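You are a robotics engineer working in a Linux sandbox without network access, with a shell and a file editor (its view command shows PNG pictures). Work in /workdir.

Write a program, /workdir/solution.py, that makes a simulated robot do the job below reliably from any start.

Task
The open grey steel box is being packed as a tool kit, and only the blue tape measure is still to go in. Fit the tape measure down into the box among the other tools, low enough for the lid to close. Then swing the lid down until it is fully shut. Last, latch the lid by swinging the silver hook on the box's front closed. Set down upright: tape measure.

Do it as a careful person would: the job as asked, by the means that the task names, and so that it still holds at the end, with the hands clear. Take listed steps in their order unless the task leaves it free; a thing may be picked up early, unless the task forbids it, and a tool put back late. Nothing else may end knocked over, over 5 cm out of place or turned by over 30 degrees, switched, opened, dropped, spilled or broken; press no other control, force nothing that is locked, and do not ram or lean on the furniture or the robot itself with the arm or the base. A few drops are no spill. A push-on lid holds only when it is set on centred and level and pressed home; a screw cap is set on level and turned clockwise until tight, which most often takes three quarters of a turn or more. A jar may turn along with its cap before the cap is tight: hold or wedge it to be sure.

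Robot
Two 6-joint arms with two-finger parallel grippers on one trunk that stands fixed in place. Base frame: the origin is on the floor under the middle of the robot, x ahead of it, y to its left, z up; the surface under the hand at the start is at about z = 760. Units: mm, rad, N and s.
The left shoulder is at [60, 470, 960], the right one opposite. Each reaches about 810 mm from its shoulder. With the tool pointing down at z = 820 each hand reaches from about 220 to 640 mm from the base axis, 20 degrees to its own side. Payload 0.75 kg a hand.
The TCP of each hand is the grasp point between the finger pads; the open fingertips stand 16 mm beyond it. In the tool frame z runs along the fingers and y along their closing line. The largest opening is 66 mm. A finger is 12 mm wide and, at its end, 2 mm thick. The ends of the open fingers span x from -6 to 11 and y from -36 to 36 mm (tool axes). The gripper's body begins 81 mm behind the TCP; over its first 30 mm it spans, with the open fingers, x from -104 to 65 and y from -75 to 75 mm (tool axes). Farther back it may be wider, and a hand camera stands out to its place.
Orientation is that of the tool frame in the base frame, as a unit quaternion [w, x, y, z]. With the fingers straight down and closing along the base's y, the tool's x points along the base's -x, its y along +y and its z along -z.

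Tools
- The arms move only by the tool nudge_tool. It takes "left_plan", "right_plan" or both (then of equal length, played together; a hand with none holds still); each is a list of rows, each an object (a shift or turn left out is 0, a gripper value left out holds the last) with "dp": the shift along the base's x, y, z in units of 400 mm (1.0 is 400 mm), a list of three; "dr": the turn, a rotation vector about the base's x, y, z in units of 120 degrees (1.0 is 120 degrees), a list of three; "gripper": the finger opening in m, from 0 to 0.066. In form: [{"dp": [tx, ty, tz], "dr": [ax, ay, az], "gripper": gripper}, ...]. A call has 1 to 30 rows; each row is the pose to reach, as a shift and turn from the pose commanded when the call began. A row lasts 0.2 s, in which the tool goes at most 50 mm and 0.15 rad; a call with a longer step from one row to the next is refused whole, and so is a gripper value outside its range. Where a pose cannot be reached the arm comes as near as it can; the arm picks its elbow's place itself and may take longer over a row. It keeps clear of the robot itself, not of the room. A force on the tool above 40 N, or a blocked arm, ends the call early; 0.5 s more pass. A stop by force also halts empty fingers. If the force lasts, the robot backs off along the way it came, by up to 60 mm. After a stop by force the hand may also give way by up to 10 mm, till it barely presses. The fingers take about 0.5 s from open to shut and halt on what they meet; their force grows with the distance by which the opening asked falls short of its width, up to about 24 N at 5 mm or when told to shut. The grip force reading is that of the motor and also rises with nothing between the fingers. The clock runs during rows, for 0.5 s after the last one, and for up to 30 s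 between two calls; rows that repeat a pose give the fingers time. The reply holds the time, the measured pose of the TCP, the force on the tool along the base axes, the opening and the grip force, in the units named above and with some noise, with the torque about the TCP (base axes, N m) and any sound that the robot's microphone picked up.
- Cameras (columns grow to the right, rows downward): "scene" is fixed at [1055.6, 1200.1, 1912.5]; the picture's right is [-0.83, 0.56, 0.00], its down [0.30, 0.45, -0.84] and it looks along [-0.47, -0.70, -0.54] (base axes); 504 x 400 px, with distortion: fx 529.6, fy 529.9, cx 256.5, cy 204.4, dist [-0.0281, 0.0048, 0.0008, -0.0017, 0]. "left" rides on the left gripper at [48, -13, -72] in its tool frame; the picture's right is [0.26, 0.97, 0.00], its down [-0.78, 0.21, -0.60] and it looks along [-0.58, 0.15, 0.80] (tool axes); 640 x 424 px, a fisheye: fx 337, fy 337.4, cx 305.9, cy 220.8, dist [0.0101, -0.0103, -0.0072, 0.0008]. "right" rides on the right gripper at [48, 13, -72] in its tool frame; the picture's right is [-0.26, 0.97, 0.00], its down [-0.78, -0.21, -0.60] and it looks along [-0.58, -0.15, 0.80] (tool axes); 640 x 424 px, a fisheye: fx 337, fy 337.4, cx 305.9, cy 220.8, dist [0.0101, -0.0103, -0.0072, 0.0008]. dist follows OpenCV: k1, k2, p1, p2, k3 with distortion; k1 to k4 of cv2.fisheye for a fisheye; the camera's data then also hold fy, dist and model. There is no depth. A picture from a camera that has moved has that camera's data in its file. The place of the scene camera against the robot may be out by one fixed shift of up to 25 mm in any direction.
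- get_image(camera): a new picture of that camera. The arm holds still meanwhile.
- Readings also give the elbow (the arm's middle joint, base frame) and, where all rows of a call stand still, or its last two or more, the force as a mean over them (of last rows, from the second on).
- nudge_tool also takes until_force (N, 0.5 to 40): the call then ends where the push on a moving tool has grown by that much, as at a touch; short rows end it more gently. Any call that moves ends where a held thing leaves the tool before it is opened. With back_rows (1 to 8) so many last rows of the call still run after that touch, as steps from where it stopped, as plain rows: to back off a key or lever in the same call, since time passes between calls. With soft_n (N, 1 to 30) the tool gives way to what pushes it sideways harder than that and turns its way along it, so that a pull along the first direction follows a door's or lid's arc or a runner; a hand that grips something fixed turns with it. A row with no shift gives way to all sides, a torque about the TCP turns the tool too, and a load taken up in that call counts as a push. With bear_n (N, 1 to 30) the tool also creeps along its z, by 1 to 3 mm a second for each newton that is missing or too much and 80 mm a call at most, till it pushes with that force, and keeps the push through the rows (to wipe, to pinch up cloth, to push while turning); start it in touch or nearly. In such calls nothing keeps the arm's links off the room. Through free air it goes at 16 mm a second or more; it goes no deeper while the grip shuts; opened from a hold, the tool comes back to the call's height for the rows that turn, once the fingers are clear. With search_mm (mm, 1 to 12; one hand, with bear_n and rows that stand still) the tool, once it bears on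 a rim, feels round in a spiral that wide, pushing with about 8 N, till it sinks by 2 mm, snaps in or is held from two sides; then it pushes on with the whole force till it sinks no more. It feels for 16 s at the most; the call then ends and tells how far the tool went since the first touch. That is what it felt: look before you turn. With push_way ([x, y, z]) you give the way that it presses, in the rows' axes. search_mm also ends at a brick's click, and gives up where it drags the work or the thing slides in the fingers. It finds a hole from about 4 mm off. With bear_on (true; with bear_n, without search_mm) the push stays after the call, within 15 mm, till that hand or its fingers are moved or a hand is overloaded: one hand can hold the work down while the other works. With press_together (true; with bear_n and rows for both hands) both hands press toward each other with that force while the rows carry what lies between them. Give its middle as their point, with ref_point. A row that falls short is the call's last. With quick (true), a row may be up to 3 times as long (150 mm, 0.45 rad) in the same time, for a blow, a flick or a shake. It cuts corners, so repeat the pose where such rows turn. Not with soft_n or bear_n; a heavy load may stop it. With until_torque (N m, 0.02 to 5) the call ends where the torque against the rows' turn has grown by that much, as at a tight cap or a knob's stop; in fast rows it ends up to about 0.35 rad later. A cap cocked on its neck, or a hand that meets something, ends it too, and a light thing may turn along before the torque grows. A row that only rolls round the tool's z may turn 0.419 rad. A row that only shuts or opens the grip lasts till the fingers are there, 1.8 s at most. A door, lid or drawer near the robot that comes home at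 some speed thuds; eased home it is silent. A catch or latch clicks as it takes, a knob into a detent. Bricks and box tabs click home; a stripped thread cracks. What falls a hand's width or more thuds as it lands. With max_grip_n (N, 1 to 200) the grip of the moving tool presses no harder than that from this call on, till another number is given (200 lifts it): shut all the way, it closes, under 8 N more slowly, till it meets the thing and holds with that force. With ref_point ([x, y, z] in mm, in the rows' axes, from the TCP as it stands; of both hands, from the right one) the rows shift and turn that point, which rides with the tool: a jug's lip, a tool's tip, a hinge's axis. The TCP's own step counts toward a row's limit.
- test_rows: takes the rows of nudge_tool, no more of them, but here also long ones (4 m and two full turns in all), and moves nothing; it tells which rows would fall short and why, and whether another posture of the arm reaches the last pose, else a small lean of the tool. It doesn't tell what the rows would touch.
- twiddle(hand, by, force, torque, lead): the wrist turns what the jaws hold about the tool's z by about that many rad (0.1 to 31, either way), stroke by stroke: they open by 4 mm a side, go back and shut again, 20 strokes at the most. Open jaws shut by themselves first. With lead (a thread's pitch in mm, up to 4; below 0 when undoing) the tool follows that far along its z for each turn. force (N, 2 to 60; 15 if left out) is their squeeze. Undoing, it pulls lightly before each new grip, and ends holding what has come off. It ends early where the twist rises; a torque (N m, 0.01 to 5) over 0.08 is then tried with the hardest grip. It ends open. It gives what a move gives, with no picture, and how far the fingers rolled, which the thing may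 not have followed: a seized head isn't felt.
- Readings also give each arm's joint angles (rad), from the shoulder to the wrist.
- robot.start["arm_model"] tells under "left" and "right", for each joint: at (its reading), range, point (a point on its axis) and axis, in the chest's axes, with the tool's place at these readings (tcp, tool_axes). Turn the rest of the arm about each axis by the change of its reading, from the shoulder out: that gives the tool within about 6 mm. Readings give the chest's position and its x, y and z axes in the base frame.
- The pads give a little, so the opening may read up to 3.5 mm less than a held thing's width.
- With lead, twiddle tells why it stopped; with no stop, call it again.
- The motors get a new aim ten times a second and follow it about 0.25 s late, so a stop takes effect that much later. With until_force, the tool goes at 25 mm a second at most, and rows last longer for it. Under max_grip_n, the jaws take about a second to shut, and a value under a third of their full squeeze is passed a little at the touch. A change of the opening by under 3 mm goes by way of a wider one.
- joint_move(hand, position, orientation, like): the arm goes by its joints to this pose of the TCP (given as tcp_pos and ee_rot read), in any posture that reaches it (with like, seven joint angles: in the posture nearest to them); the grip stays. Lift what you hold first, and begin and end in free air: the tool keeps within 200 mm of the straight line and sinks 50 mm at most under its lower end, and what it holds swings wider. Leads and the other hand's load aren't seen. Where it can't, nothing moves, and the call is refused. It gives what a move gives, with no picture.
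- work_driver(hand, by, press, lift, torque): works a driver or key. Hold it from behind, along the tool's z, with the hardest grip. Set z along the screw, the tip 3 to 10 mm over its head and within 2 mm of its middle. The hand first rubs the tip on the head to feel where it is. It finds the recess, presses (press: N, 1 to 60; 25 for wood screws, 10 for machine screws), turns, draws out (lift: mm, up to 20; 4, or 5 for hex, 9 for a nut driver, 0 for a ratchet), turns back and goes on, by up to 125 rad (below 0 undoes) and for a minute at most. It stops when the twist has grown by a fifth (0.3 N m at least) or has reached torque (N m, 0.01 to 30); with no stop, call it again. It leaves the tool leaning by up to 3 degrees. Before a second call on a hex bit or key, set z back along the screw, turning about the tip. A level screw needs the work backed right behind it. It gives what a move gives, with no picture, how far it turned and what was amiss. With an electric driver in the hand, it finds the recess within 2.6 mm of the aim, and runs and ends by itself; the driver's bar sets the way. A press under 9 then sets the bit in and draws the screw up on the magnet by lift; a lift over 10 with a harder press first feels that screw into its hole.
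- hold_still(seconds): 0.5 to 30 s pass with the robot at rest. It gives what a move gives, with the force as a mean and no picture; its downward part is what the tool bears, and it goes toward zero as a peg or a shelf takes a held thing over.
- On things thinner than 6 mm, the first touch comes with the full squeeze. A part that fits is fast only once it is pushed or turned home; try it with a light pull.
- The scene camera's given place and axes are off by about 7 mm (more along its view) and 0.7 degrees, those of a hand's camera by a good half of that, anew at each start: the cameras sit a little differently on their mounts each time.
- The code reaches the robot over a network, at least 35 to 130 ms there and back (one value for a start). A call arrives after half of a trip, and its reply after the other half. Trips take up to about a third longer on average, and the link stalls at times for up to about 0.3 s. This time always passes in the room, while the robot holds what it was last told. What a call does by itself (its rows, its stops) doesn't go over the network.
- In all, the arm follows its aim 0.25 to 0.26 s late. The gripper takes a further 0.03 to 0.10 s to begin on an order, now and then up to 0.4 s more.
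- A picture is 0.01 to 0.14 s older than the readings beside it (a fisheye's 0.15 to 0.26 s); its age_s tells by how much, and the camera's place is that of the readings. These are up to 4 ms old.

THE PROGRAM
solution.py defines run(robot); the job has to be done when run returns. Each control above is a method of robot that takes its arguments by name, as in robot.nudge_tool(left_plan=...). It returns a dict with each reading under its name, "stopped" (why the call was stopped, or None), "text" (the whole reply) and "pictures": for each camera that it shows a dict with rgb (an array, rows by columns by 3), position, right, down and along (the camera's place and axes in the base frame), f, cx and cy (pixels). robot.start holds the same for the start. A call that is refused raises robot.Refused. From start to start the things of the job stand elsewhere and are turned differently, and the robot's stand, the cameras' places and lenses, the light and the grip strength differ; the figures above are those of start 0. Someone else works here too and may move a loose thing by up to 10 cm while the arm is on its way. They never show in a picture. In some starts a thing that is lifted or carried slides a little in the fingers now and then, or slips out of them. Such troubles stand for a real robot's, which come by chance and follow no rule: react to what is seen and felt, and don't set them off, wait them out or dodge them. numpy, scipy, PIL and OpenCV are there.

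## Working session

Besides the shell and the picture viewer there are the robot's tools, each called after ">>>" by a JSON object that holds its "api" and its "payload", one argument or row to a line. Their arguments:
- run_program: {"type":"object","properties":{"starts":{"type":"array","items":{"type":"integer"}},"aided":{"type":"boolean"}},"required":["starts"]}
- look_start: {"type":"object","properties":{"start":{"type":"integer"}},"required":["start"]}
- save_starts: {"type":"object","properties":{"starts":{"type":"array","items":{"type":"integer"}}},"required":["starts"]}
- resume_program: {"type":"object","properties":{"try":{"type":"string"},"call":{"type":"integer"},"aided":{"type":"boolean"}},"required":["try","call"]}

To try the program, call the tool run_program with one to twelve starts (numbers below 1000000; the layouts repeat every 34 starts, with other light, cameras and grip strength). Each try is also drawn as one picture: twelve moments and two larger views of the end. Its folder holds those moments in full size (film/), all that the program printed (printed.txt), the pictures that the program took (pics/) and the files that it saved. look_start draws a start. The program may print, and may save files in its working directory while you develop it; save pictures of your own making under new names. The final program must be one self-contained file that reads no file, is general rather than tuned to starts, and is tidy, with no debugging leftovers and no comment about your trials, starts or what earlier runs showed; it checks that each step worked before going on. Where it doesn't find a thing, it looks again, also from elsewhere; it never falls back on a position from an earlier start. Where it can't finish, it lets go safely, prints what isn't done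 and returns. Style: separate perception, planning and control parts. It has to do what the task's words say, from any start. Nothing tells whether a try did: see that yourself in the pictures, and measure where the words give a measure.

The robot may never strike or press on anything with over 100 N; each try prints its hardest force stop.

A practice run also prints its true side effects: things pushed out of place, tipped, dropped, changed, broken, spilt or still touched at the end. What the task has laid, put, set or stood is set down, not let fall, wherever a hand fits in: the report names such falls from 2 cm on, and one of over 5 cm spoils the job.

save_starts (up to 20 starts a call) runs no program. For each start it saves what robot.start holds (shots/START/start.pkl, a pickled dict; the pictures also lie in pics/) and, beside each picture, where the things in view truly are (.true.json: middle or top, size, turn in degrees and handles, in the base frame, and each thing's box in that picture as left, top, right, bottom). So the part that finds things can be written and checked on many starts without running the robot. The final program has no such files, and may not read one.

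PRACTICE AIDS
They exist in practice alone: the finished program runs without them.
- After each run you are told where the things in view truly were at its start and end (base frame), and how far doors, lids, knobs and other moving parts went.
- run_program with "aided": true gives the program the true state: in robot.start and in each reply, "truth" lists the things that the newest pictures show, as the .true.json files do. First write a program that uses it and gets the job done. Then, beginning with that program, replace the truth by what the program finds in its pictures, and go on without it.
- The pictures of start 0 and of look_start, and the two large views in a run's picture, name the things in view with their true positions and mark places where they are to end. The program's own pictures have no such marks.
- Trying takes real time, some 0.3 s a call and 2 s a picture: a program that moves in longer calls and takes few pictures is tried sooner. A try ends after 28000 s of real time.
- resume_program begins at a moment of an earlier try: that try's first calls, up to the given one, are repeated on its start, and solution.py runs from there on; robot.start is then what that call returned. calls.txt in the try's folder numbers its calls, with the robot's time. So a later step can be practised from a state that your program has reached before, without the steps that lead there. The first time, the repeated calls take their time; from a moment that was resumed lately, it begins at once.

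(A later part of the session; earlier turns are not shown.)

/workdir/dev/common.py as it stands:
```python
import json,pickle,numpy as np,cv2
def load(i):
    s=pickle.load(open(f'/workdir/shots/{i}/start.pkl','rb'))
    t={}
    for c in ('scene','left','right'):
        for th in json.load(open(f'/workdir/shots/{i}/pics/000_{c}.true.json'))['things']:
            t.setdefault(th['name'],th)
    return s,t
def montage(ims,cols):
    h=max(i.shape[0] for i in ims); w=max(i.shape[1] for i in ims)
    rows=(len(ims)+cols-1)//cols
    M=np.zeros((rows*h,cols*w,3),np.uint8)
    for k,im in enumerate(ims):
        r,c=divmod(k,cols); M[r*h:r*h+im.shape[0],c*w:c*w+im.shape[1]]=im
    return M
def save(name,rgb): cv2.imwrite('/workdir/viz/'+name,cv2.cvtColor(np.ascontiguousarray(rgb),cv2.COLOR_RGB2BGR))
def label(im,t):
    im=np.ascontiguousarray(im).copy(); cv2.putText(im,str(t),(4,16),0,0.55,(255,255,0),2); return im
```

View /workdir/viz/scenes_a.png

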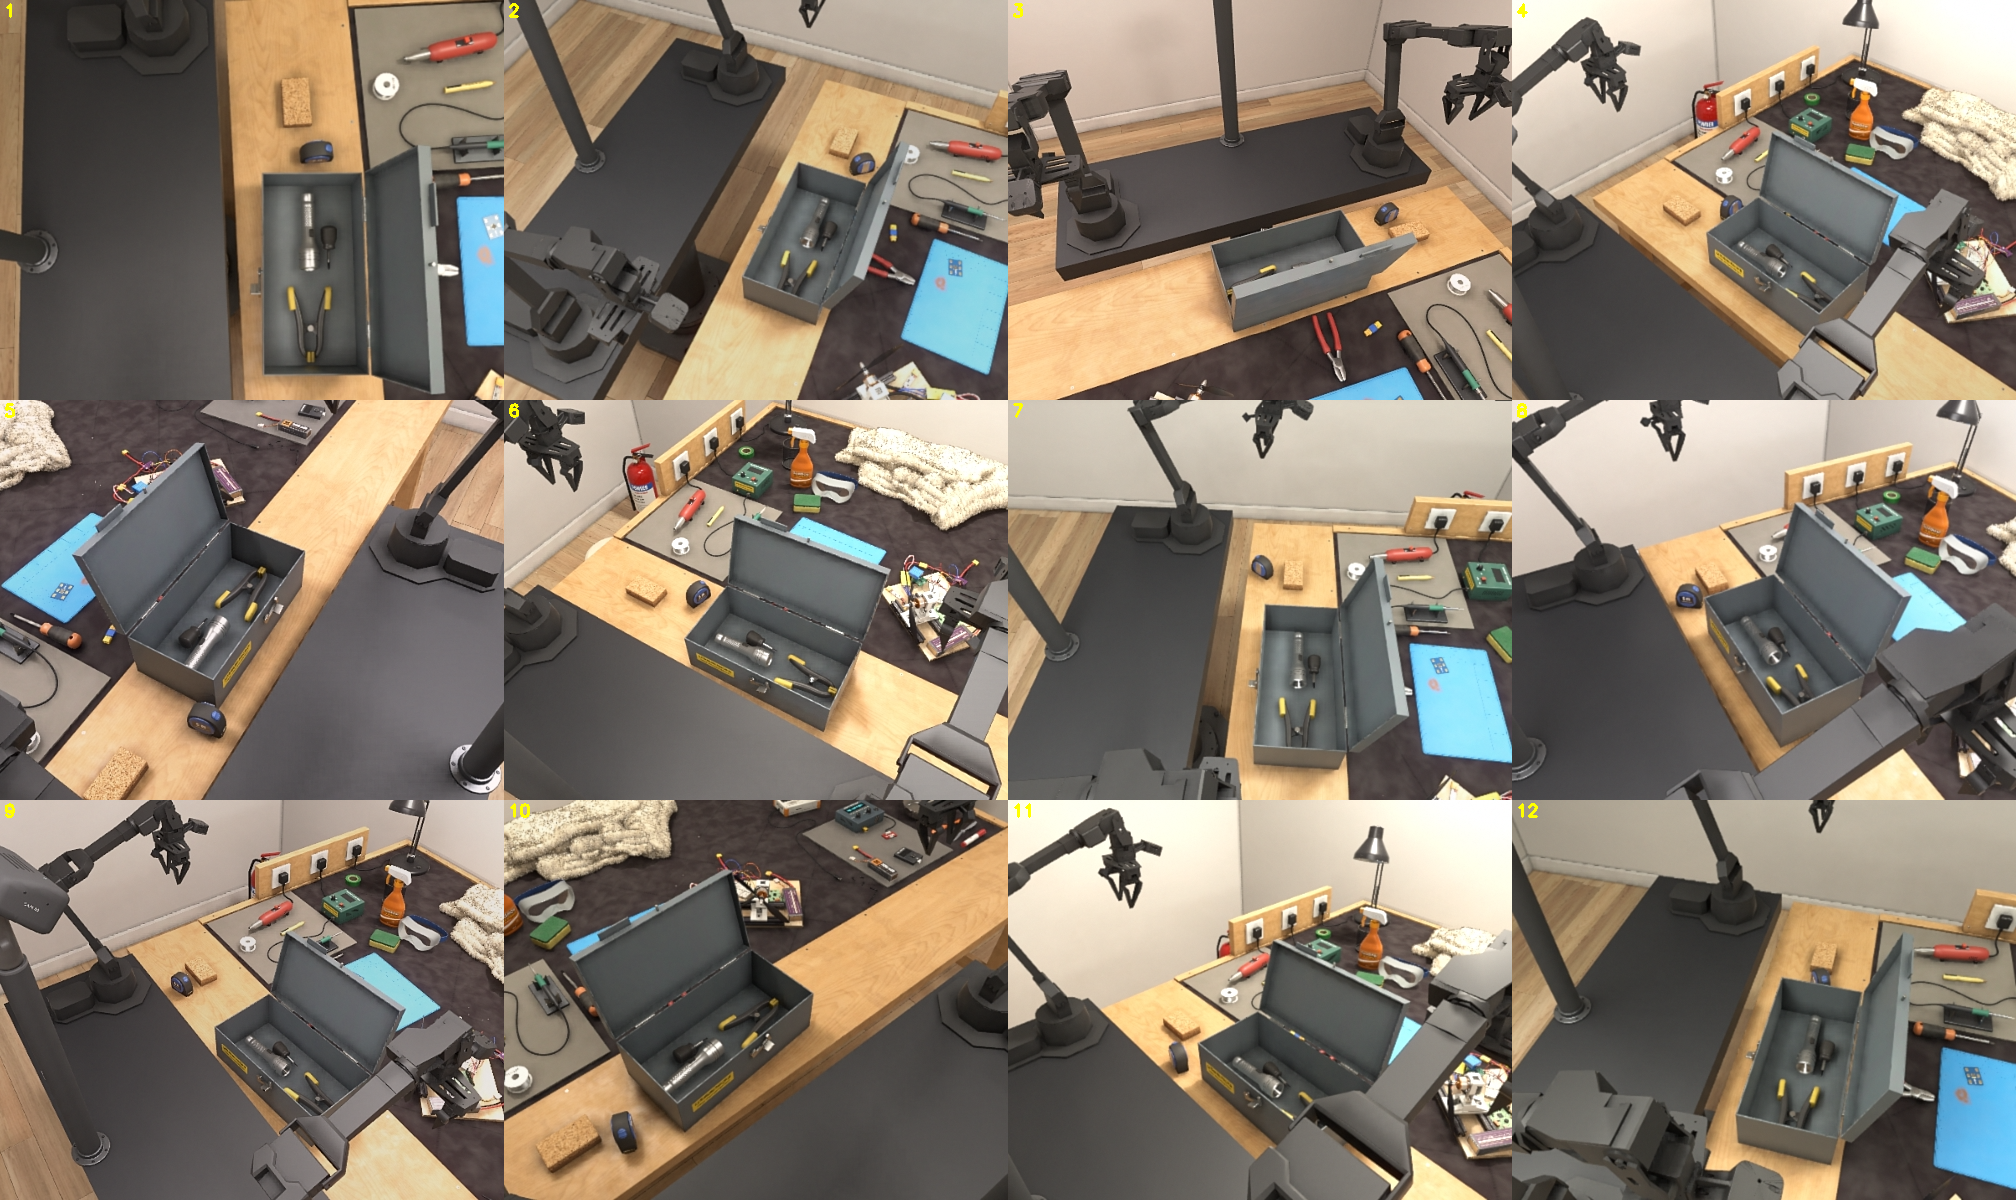

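```bash
cd /workdir; python3 -c "
import sys; sys.path.insert(0,'dev')
from common import *
ims=[];
for i in (1,2,3,5,8,9,13,26,28):
    s,t=load(i); p=s['pictures']['left']
    print(i,p['f'],p['cx'],p['cy'],p['dist'])
    ims.append(label(p['rgb'],i))
save('left_a.png',montage(ims,3))
s,t=load(5); a=cv2.resize(s['pictures']['scene']['rgb'][130:350,90:330],None,fx=3.5,fy=3.5,interpolation=cv2.INTER_CUBIC)
s,t=load(10); b=cv2.resize(s['pictures']['scene']['rgb'][130:350,70:330],None,fx=3.5,fy=3.5,interpolation=cv2.INTER_CUBIC)
save('zoom.png',montage([a,b],2))
"
```

```text
1 337.0 305.9 220.8 [ 0.0101 -0.0103 -0.0072  0.0008]
2 337.0 305.9 220.8 [ 0.0101 -0.0103 -0.0072  0.0008]
3 337.0 305.9 220.8 [ 0.0101 -0.0103 -0.0072  0.0008]
5 337.0 305.9 220.8 [ 0.0101 -0.0103 -0.0072  0.0008]
8 337.0 305.9 220.8 [ 0.0101 -0.0103 -0.0072  0.0008]
9 337.0 305.9 220.8 [ 0.0101 -0.0103 -0.0072  0.0008]
13 337.0 305.9 220.8 [ 0.0101 -0.0103 -0.0072  0.0008]
26 337.0 305.9 220.8 [ 0.0101 -0.0103 -0.0072  0.0008]
28 337.0 305.9 220.8 [ 0.0101 -0.0103 -0.0072  0.0008]
```

View /workdir/viz/left_a.png

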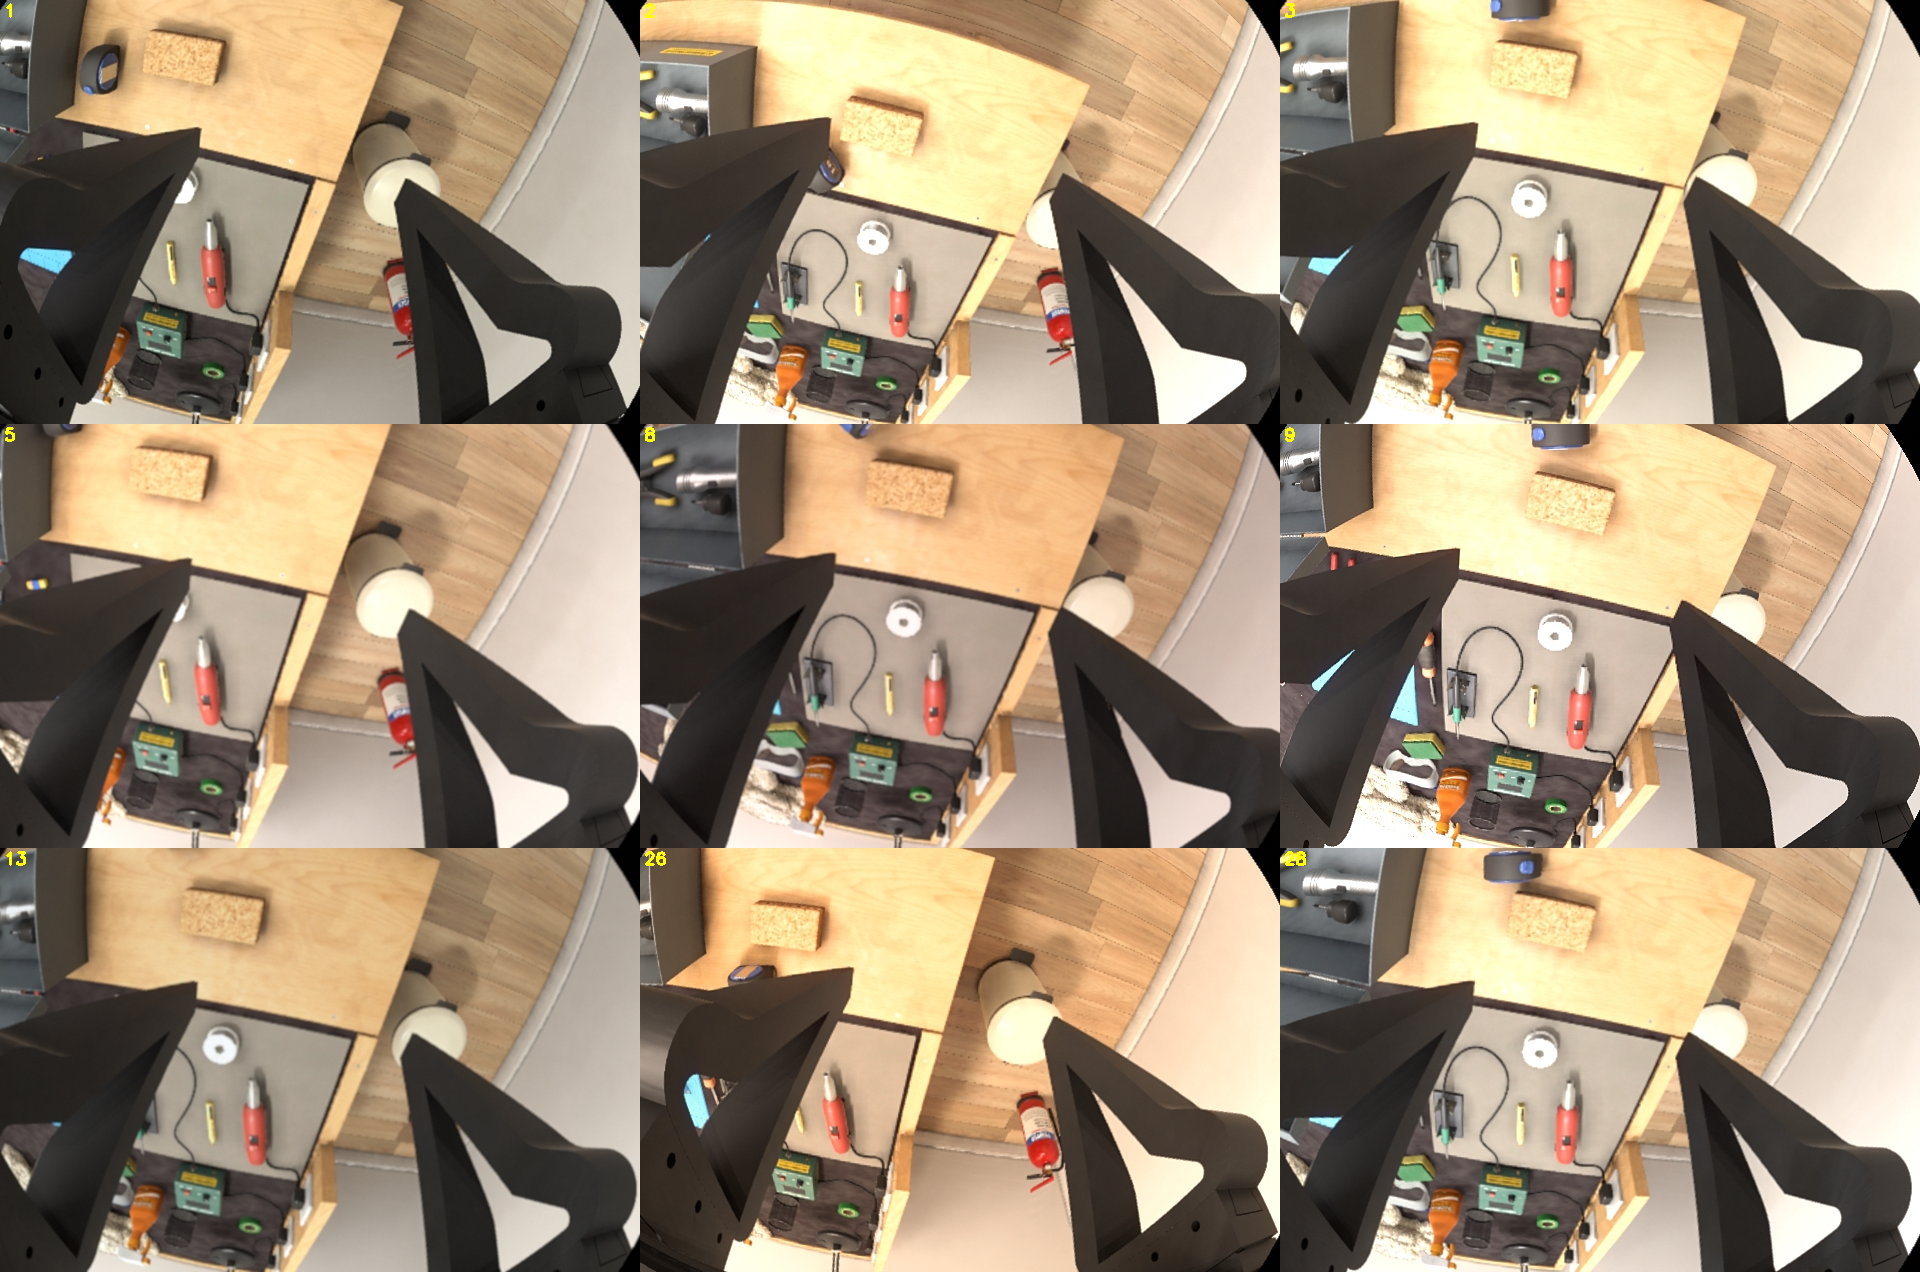

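View /workdir/viz/zoom.png

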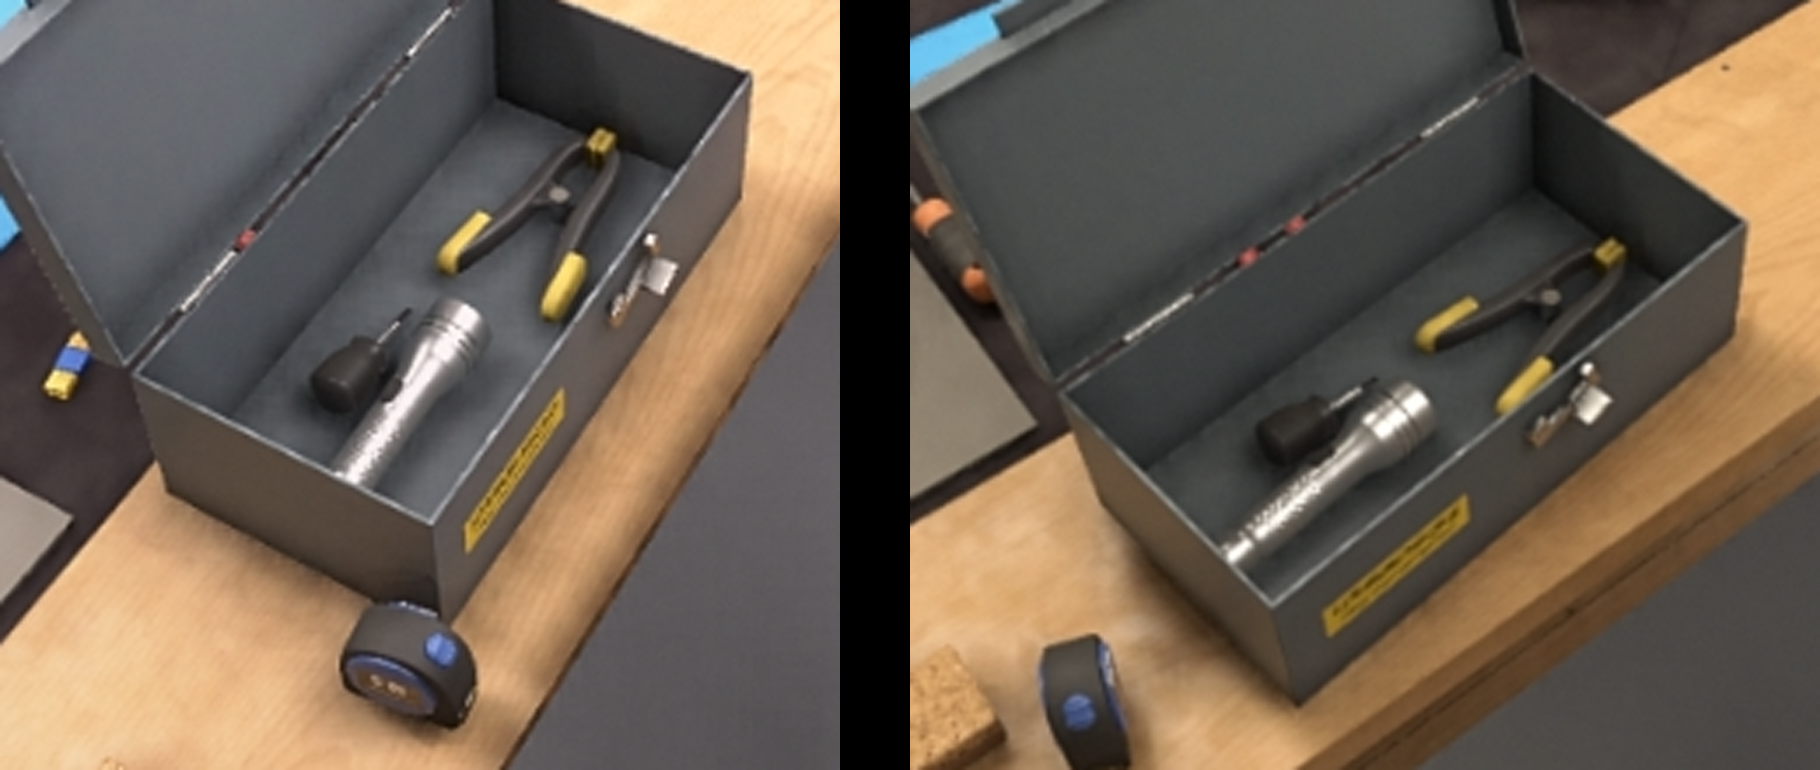

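```bash
cd /workdir; cat > dev/lib0.py <<'E'
import numpy as np, cv2, pickle, time
from scipy.spatial.transform import Rotation as Rot

def q2R(q): return Rot.from_quat([q[1],q[2],q[3],q[0]]).as_matrix()
def R2q(R):
    q=Rot.from_matrix(R).as_quat(); return [float(q[3]),float(q[0]),float(q[1]),float(q[2])]
def rv(v): return Rot.from_rotvec(v).as_matrix()
def unit(v):
    v=np.asarray(v,float); return v/np.linalg.norm(v)
def frame(z,xh):
    z=unit(z); x=unit(np.asarray(xh,float)-z*np.dot(xh,z)); return np.column_stack([x,np.cross(z,x),z])
def Rz(d): return rv([0,0,np.radians(d)])
def Ry(d): return rv([0,np.radians(d),0])
def Rx(d): return rv([np.radians(d),0,0])
DOWN=np.diag([-1.,1.,-1.])
class Rig:
    def __init__(s,robot):
        s.r=robot; s.last=robot.start; s.log=[]
        s.cmd={h:[np.array(s.last[h+'_tcp_pos'],float),q2R(s.last[h+'_ee_rot'])] for h in('left','right')}
    def pose(s,h): return np.array(s.last[h+'_tcp_pos'],float),q2R(s.last[h+'_ee_rot'])
    def rows(s,h,poses,grip=None,**kw):
        p0,R0=s.cmd[h]; rows=[]
        for p,R in poses:
            row={'dp':[float(x) for x in (p-p0)/400],'dr':[float(x) for x in Rot.from_matrix(R@R0.T).as_rotvec()/np.radians(120)]}
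            if grip is not None: row['gripper']=grip/1000
            rows.append(row)
        s.last=s.r.nudge_tool(**{h+'_plan':rows},**kw)
        s.cmd[h]=[np.array(poses[-1][0],float),poses[-1][1]]
        s.log.append(dict(kind='move',hand=h,cmd=s.cmd[h],rep={k:v for k,v in s.last.items() if k!='pictures'}))
        if s.last['stopped']:
            print('STOP',s.last['text']); s.cmd[h]=list(s.pose(h))
        return s.last
    def go(s,h,p,R,step=40,ang=0.13,grip=None,hold=0,**kw):
        p=np.array(p,float); p0,R0=s.cmd[h]; w=Rot.from_matrix(R@R0.T).as_rotvec()
        n=int(max(1,np.ceil(np.linalg.norm(p-p0)/step),np.ceil(np.linalg.norm(w)/ang)))
        poses=[(p0+(p-p0)*k/n,rv(w*k/n)@R0) for k in range(1,n+1)]+[(p,R)]*hold
        for i in range(0,len(poses),30):
            r=s.rows(h,poses[i:i+30],grip,**kw)
            if r['stopped']: break
        pm,Rm=s.pose(h)
        print(h,'go',p.round(),'err',(pm-p).round(1),np.degrees(Rot.from_matrix(Rm@R.T).as_rotvec()).round(1),'F',r[h+'_contact_force'],'w',r[h+'_grip_width'],'t',r['time_s'],list(r.get('pictures',{})))
        return r
    def pic(s,c,tag=''):
        r=s.r.get_image(camera=c); s.log.append(dict(kind='pic',cam=c,tag=tag,rep=r)); return r
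    def dump(s): pickle.dump(dict(start=s.r.start,log=s.log),open('log.pkl','wb'))
E
cat > dev/kin.py <<'E'
import numpy as np, pickle
from lib0 import *
from scipy.optimize import least_squares
AM=pickle.load(open('/workdir/shots/0/start.pkl','rb'))['arm_model']
CH=np.array([0,0,960.])
def fk(h,q,allp=False):
    m=AM[h]; R=np.eye(3); t=np.zeros(3); pts=[]; axs=[]
    for i in range(7):
        pts.append(R@np.array(m['point'][i])+t+CH); axs.append(R@np.array(m['axis'][i]))
        if i==2: continue
        Ri=rv(unit(m['axis'][i])*(q[i]-m['at'][i])); p=np.array(m['point'][i])
        t=t+R@(p-Ri@p); R=R@Ri
    P=R@np.array(m['tcp'])+t+CH; Q=R@np.array(m['tool_axes']).T
    return (P,Q,pts,axs) if allp else (P,Q)
IDX=[0,1,3,4,5,6]
def ik(h,p,R,q0=None):
    m=AM[h]; q0=np.array(m['at'] if q0 is None else q0,float); rg=np.array(m['range'])[IDX]
    def f(x):
        q=np.zeros(7); q[IDX]=x; P,Q=fk(h,q)
        return np.r_[P-p,200*Rot.from_matrix(Q@R.T).as_rotvec()]
    r=least_squares(f,np.clip(q0[IDX],rg[:,0]+1e-3,rg[:,1]-1e-3),bounds=(rg[:,0],rg[:,1]),max_nfev=60)
    q=np.zeros(7); q[IDX]=r.x
    return q,np.linalg.norm(r.fun)
E
cat > dev/x1.py <<'E'
def run(robot):
    g=Rig(robot)
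    T={t['name']:t for t in robot.start['truth']}
    print(robot.start['truth'])
    b=np.array(T['safe box']['top'])
    try:
        r=g.go('left',[250,300,1150],Ry(20)@DOWN); print(r['text']); print(r.keys())
        r=g.pic('left'); print(r['text'])
        g.go('left',[b[0]-60,b[1]+110,1080],Ry(25)@DOWN); g.pic('left')
        g.go('left',[b[0]-40,b[1]+90,980],Ry(25)@DOWN); g.pic('left'); g.pic('scene')
        g.go('right',[200,-250,1100],DOWN); g.pic('right')
        g.go('left',[250,350,1100],DOWN); g.pic('left')
        g.go('right',[b[0]-150,b[1]-30,940],DOWN); g.pic('right'); g.pic('scene')
        g.go('right',[b[0]-130,b[1]-30,895],DOWN); g.pic('right')
    finally: g.dump()
E
cat dev/lib0.py dev/x1.py > solution.py
```

```text
(no output)
```

>>> {"api": "run_program", "payload": {
  "starts": [0],
  "aided": true
}}

```text
start 0: the program ran to its end; ended at 12 s after 16 calls; force stops 0; side effects: none; picture: runs/004_start0/film.png
truly, at the start (base frame, mm): tape measure middle [352.0, 261.0, 793.0], turned 120.0 degrees; safe box top [420.0, 0.0, 764.0], turned -90.0 degrees; battery box lid middle [568.0, 1.0, 980.0], turned to 105.0 degrees (shut 0.0, open 105.0); battery box hook middle [311.0, -26.0, 857.0], turned to 70.0 degrees (shut 0.0, open 70.0); sanding block middle [400.0, 410.0, 775.0], turned -90.0 degrees
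truly, at the end (base frame, mm): tape measure middle [352.0, 261.0, 793.0], turned 120.0 degrees; safe box top [420.0, 0.0, 764.0], turned -90.0 degrees; battery box lid middle [568.0, 1.0, 980.0], turned to 105.0 degrees (shut 0.0, open 105.0); battery box hook middle [311.0, -26.0, 857.0], turned to 70.0 degrees (shut 0.0, open 70.0); steel battery box middle [420.0, 0.0, 821.0], turned -90.0 degrees; torch middle [420.0, 90.0, 786.0], turned -90.0 degrees; spring clamp middle [442.0, -106.0, 776.0], turned -90.0 degrees; stubby screwdriver middle [463.0, 55.0, 780.0], turned -90.0 degrees; pliers middle [635.0, 17.0, 768.0], turned -8.0 degrees; sanding block middle [400.0, 410.0, 775.0], turned -90.0 degrees; plug adapter middle [631.0, 147.0, 764.0], turned -75.0 degrees
truly, parts that move: battery box lid turns from 0 (shut) to 105 (open) degrees: 105 at the start, 105 to 105 on the way, 105 at the end; battery box hook turns from 0 (shut) to 70 (open) degrees: 70 at the start, 70 to 70 on the way, 70 at the end
, {'name': 'battery box lid', 'centre': [568.0, 1.0, 980.0], 'handles': [[593.0, 95.0, 1085.0]], 'moves': 'turns', 'axis': [0.0, 1.0, 0.0], 'pivot': [522.0, 0.0, 884.0], 'now': 105.0, 'shut_open': [0.0, 105.0]}, {'name': 'battery box hook', 'centre': [311.0, -26.0, 857.0], 'handles': [[303.0, -34.0, 856.0]], 'moves': 'turns', 'axis': [1.0, 0.0, 0.0], 'pivot': [315.0, 0.0, 855.0], 'now': 70.0, 'shut_open': [0.0, 70.0]}, {'name': 'sanding block', 'centre': [400.0, 410.0, 775.0], 'size': [110.0, 62.0, 30.0], 'yaw': -90.0, 'tilt': 0, 'foot_top_z': [760.0, 790.0]}]
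left go [ 250.  300. 1150.] err [-0.6  3.2  0.2] [ 0.1 -0.5  0.1] F [-10.6, 5.7, -11.3] w 66.1 t 1.6 []
time_s: 1.6
left_tcp_pos: [249.4, 303.2, 1150.2]
left_ee_rot: [-0.169, -0.001, 0.986, 0.001]
left_contact_force: [-10.6, 5.7, -11.3]
left_torque: [-0.11, -0.35, 0.04]
left_grip_width: 66.1
left_grip_force: 0.1
left_joint angles: [0.579, -0.148, 0.0, 1.473, 0.209, 2.094, 0.661]
left_elbow: [73.5, 462.7, 1264.9]
right_tcp_pos: [300.5, -469.7, 1158.2]
right_ee_rot: [-0.004, 0.001, 1.0, 0.001]
right_contact_force: [1.8, -0.3, 1.3]
right_torque: [-0.09, 0.01, 0.01]
right_grip_width: 66.1
right_grip_force: 0.0
right_joint angles: [0.0, -0.335, 0.0, 1.585, 0.002, 1.901, 0.002]
right_elbow: [18.5, -470.1, 1265.4]
left joints allow a turn about the tool's z of: [3.665, -2.269]
chest position: [-0.2, -0.2, 960.1]
chest axes: [[1.0, 0.0, 0.0], [0.0, 1.0, 0.0], [0.0, 0.0, 1.0]]
dict_keys(['stopped', 'text', 'time_s', 'left_tcp_pos', 'left_ee_rot', 'left_contact_force', 'left_torque', 'left_grip_width', 'left_grip_force', 'left_joint angles', 'left_elbow', 'right_tcp_pos', 'right_ee_rot', 'right_contact_force', 'right_torque', 'right_grip_width', 'right_grip_force', 'right_joint angles', 'right_elbow', "left joints allow a turn about the tool's z of", 'chest position', 'chest axes', 'truth', 'pictures'])
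taken
left go [ 360.  110. 1080.] err [-8.6 17.7  3.1] [ 0.4 -0.8  0.3] F [-18.6, 17.3, -11.5] w 66.1 t 3.6 []
left go [380.  90. 980.] err [-10.4  18.2   8.5] [ 0.2 -0.9  0.3] F [2.8, -1.5, 5.6] w 66.1 t 4.8 []
right go [ 200. -250. 1100.] err [-0.3 -4.4  1.2] [-0.3 -0.2 -0.1] F [-1.8, -3.3, 0.1] w 66.1 t 6.8 []
left go [ 250.  350. 1100.] err [-8.8 14.5  4.3] [ 0.2 -0.2  0.2] F [9.0, -5.4, 7.1] w 66.1 t 9.1 []
right go [270. -30. 940.] err [-3.4 -5.8 -3.8] [-1.1  0.1  0. ] F [-7.2, -15.6, -2.2] w 66.1 t 11.3 []
right go [290. -30. 895.] err [-3.4  0.8  1.8] [-0.5 -0.2 -0.1] F [2.5, 3.1, 5.9] w 66.1 t 12.4 []
```

```bash
cd /workdir; ls runs/004_start0 runs/004_start0/pics runs/004_start0/film; cat runs/004_start0/calls.txt | cut -c1-200; python3 -c "
import sys; sys.path.insert(0,'dev')
from common import *
L=pickle.load(open('runs/004_start0/log.pkl','rb'))['log']
ims=[label(e['rep']['pictures'][e['cam']]['rgb'],k) for k,e in enumerate(L) if e['kind']=='pic']
print([e['rep'].keys() for e in L if e['kind']=='pic'][0])
save('a.png',montage(ims,3))
"
```

```text
runs/004_start0:
calls.txt
film
film.png
log.pkl
pics
printed.txt
solution.py

runs/004_start0/film:
00_0s.png
01_0s.png
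02_5s.png
03_5s.png
04_5s.png
05_11s.png
06_11s.png
07_11s.png
08_11s.png
09_11s.png
10_12s.png
11_12s.png

runs/004_start0/pics:
000_left.json
000_left.png
000_right.json
000_right.png
000_scene.json
000_scene.png
002_left.json
002_left.png
004_left.json
004_left.png
006_left.json
006_left.png
007_scene.json
007_scene.png
009_right.json
009_right.png
011_left.json
011_left.png
014_right.json
014_right.png
015_scene.json
015_scene.png
017_right.json
017_right.png
1 1.6 s nudge_tool
2 1.7 s get_image
3 3.6 s nudge_tool
4 3.6 s get_image
5 4.8 s nudge_tool
6 4.8 s get_image
7 4.9 s get_image
8 6.8 s nudge_tool
9 6.9 s get_image
10 9.1 s nudge_tool
11 9.1 s get_image
12 11.3 s nudge_tool
13 11.3 s get_image
14 11.4 s get_image
15 12.4 s nudge_tool
16 12.4 s get_image
dict_keys(['stopped', 'text', 'taken', 'truth', 'pictures'])
```

View /workdir/viz/a.png

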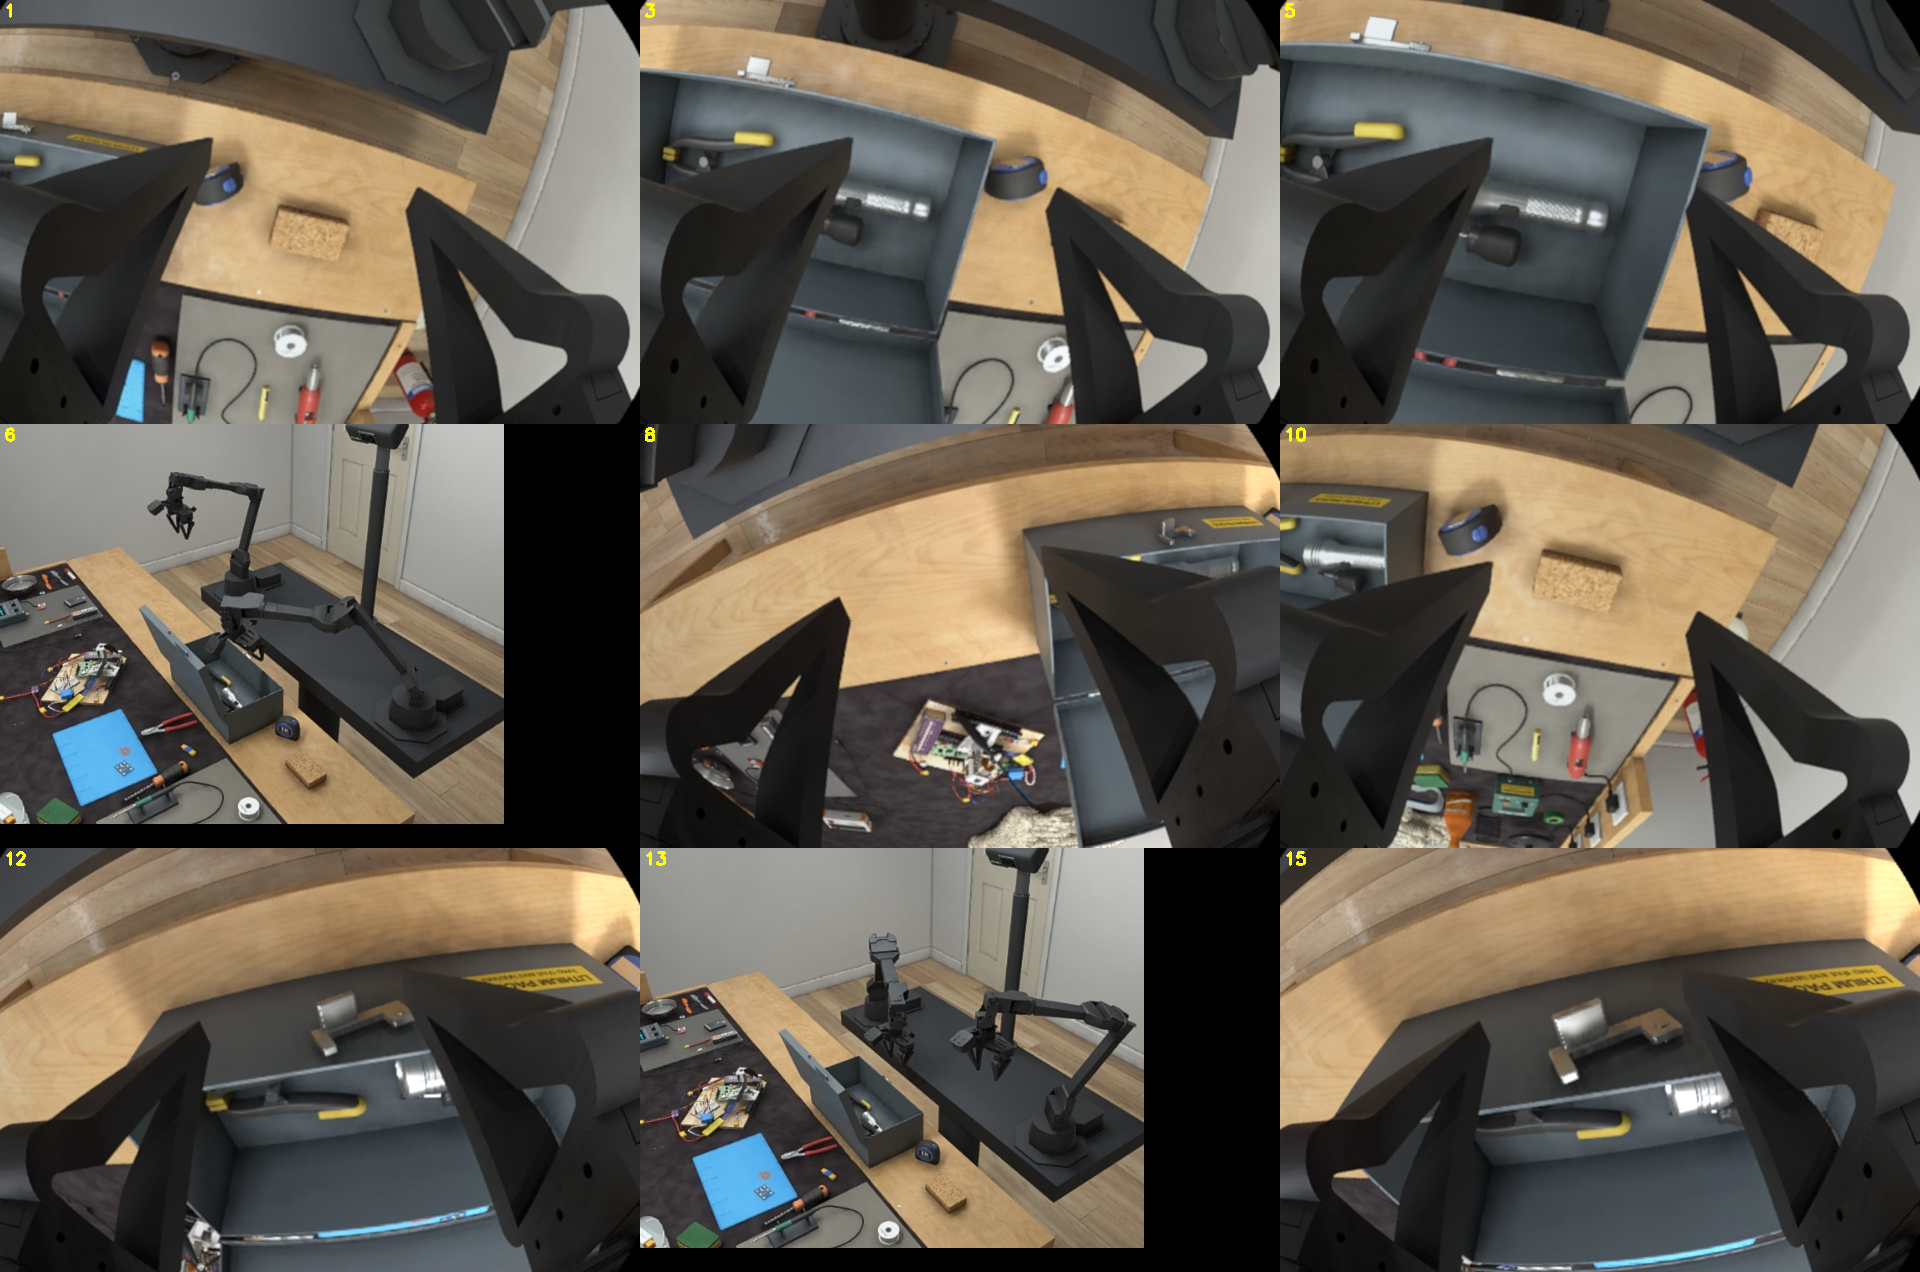

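```bash
cd /workdir; cat > dev/x2.py <<'E'
def run(robot):
    g=Rig(robot)
    T={t['name']:t for t in robot.start['truth']}
    b=np.array(T['safe box']['top'])
    def P(c): g.last=robot.hold_still(seconds=0.5); g.pic(c); g.log[-1]['state']={k:v for k,v in g.last.items() if k!='pictures'}
    try:
        # lid views with the left hand
        g.go('left',[330,200,1150],DOWN); P('left')
        g.go('left',[400,110,1100],Ry(-30)@DOWN); P('left')
        g.go('left',[480,95,1130],Ry(-50)@DOWN); P('left')
        g.go('left',[470,250,1080],Rz(-50)@Ry(-50)@DOWN); P('left')
        g.go('left',[380,330,1050],Rz(-90)@DOWN); P('left')
        g.go('left',[380,100,1020],Rz(-90)@DOWN); P('left')
        # the hands look at each other
        g.go('left',[300,100,1050],Rz(-90)@DOWN); P('left')
        g.go('right',[300,-70,1080],Rz(90)@Ry(-50)@DOWN); P('right')
        g.go('left',[300,100,1050],DOWN); P('right')
        g.go('left',[300,100,1050],DOWN,grip=0,hold=4); P('right');P('left')
        g.go('left',[300,100,1050],DOWN,grip=32,hold=4); P('right');P('left')
        g.go('left',[300,100,1050],Rz(-90)@DOWN); P('right')
    finally: g.dump()
E
cat dev/lib0.py dev/x2.py > solution.py
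cat > dev/show.py <<'E'
import sys; sys.path.insert(0,'/workdir/dev')
from common import *
L=pickle.load(open(sys.argv[1]+'/log.pkl','rb'))['log']
P=[(k,e) for k,e in enumerate(L) if e['kind']=='pic']
sel=eval(sys.argv[2]) if len(sys.argv)>2 else range(len(P))
sc=float(sys.argv[3]) if len(sys.argv)>3 else 1
cols=int(sys.argv[4]) if len(sys.argv)>4 else 3
ims=[label(cv2.resize(P[j][1]['rep']['pictures'][P[j][1]['cam']]['rgb'],None,fx=sc,fy=sc,interpolation=cv2.INTER_AREA if sc<1 else cv2.INTER_CUBIC),f"{j} {P[j][1].get('tag','')}") for j in sel]
save('a.png',montage(ims,cols))
E
```

```text
(no output)
```

>>> {"api": "run_program", "payload": {
  "starts": [0],
  "aided": true
}}

```text
start 0: the program ran to its end; ended at 41 s after 40 calls; force stops 0; side effects: none; picture: runs/005_start0/film.png
truly, at the start (base frame, mm): tape measure middle [352.0, 261.0, 793.0], turned 120.0 degrees; safe box top [420.0, 0.0, 764.0], turned -90.0 degrees; battery box lid middle [568.0, 1.0, 980.0], turned to 105.0 degrees (shut 0.0, open 105.0); battery box hook middle [311.0, -26.0, 857.0], turned to 70.0 degrees (shut 0.0, open 70.0); sanding block middle [400.0, 410.0, 775.0], turned -90.0 degrees
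truly, at the end (base frame, mm): tape measure middle [352.0, 261.0, 793.0], turned 120.0 degrees; safe box top [420.0, 0.0, 764.0], turned -90.0 degrees; battery box lid middle [568.0, 1.0, 980.0], turned to 105.0 degrees (shut 0.0, open 105.0); battery box hook middle [311.0, -26.0, 857.0], turned to 70.0 degrees (shut 0.0, open 70.0); torch middle [420.0, 90.0, 786.0], turned -90.0 degrees; steel battery box middle [420.0, 0.0, 821.0], turned -90.0 degrees; stubby screwdriver middle [463.0, 55.0, 780.0], turned -90.0 degrees; spring clamp middle [442.0, -106.0, 776.0], turned -90.0 degrees; sanding block middle [400.0, 410.0, 775.0], turned -90.0 degrees; pliers middle [635.0, 17.0, 768.0], turned -8.0 degrees; plug adapter middle [631.0, 147.0, 764.0], turned -75.0 degrees
truly, parts that move: battery box lid turns from 0 (shut) to 105 (open) degrees: 105 at the start, 105 to 105 on the way, 105 at the end; battery box hook turns from 0 (shut) to 70 (open) degrees: 70 at the start, 70 to 70 on the way, 70 at the end
left go [ 330.  200. 1150.] err [-1.8  1.6 -0.8] [ 0.5 -0.1  0.1] F [-11.6, 10.6, -12.9] w 66.1 t 2.0 []
left go [ 400.  110. 1100.] err [-1.1  0.7  1.9] [-0.   0.3  0.1] F [2.0, -1.4, 6.4] w 66.1 t 4.7 []
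left go [ 480.   95. 1130.] err [-5.1  0.3 -5.3] [ 0.9  0.5 -0.1] F [-12.0, 16.2, -8.1] w 66.1 t 6.9 []
left go [ 470.  250. 1080.] err [  3.5  -3.4 -13.4] [0.8 1.1 0.2] F [15.5, -5.9, 2.2] w 66.1 t 10.0 []
left go [ 380.  330. 1050.] err [-2.5  2.2  0.3] [-0.9  0.7  0.6] F [-11.3, 6.4, -7.3] w 66.1 t 13.5 []
left go [ 380.  100. 1020.] err [-1.3  2.5 -3.4] [-0.1  0.7  0.2] F [-13.2, 16.5, -8.5] w 66.1 t 16.3 []
left go [ 300.  100. 1050.] err [  1.5  -0.4 -15.6] [1.4 1.5 0.2] F [12.3, -17.7, 5.2] w 66.1 t 18.6 []
right go [ 300.  -70. 1080.] err [-0.4 -5.9 -2.5] [-0.3  0.8 -0.1] F [-6.8, -10.2, -4.5] w 66.1 t 23.1 []
left go [ 300.  100. 1050.] err [ -0.5  -0.1 -12. ] [ 1.8  0.5 -0.2] F [-3.5, 6.9, -8.6] w 66.1 t 27.3 []
left go [ 300.  100. 1050.] err [ -0.5  -0.9 -11.5] [ 1.6  0.5 -0.2] F [1.7, -3.1, 0.0] w 0.0 t 30.4 []
left go [ 300.  100. 1050.] err [  0.   -0.7 -10.7] [ 1.6  0.3 -0.2] F [2.6, -1.8, -1.8] w 31.8 t 34.4 []
left go [ 300.  100. 1050.] err [ -0.4  -1.7 -11.5] [0.9 1.1 0.4] F [10.1, -13.9, 5.6] w 31.8 t 40.0 []
```

```bash
cd /workdir; python3 dev/show.py runs/005_start0 "[1,2,3,4,5,7,8,9,10,11,12,13]"
```

```text
(no output)
```

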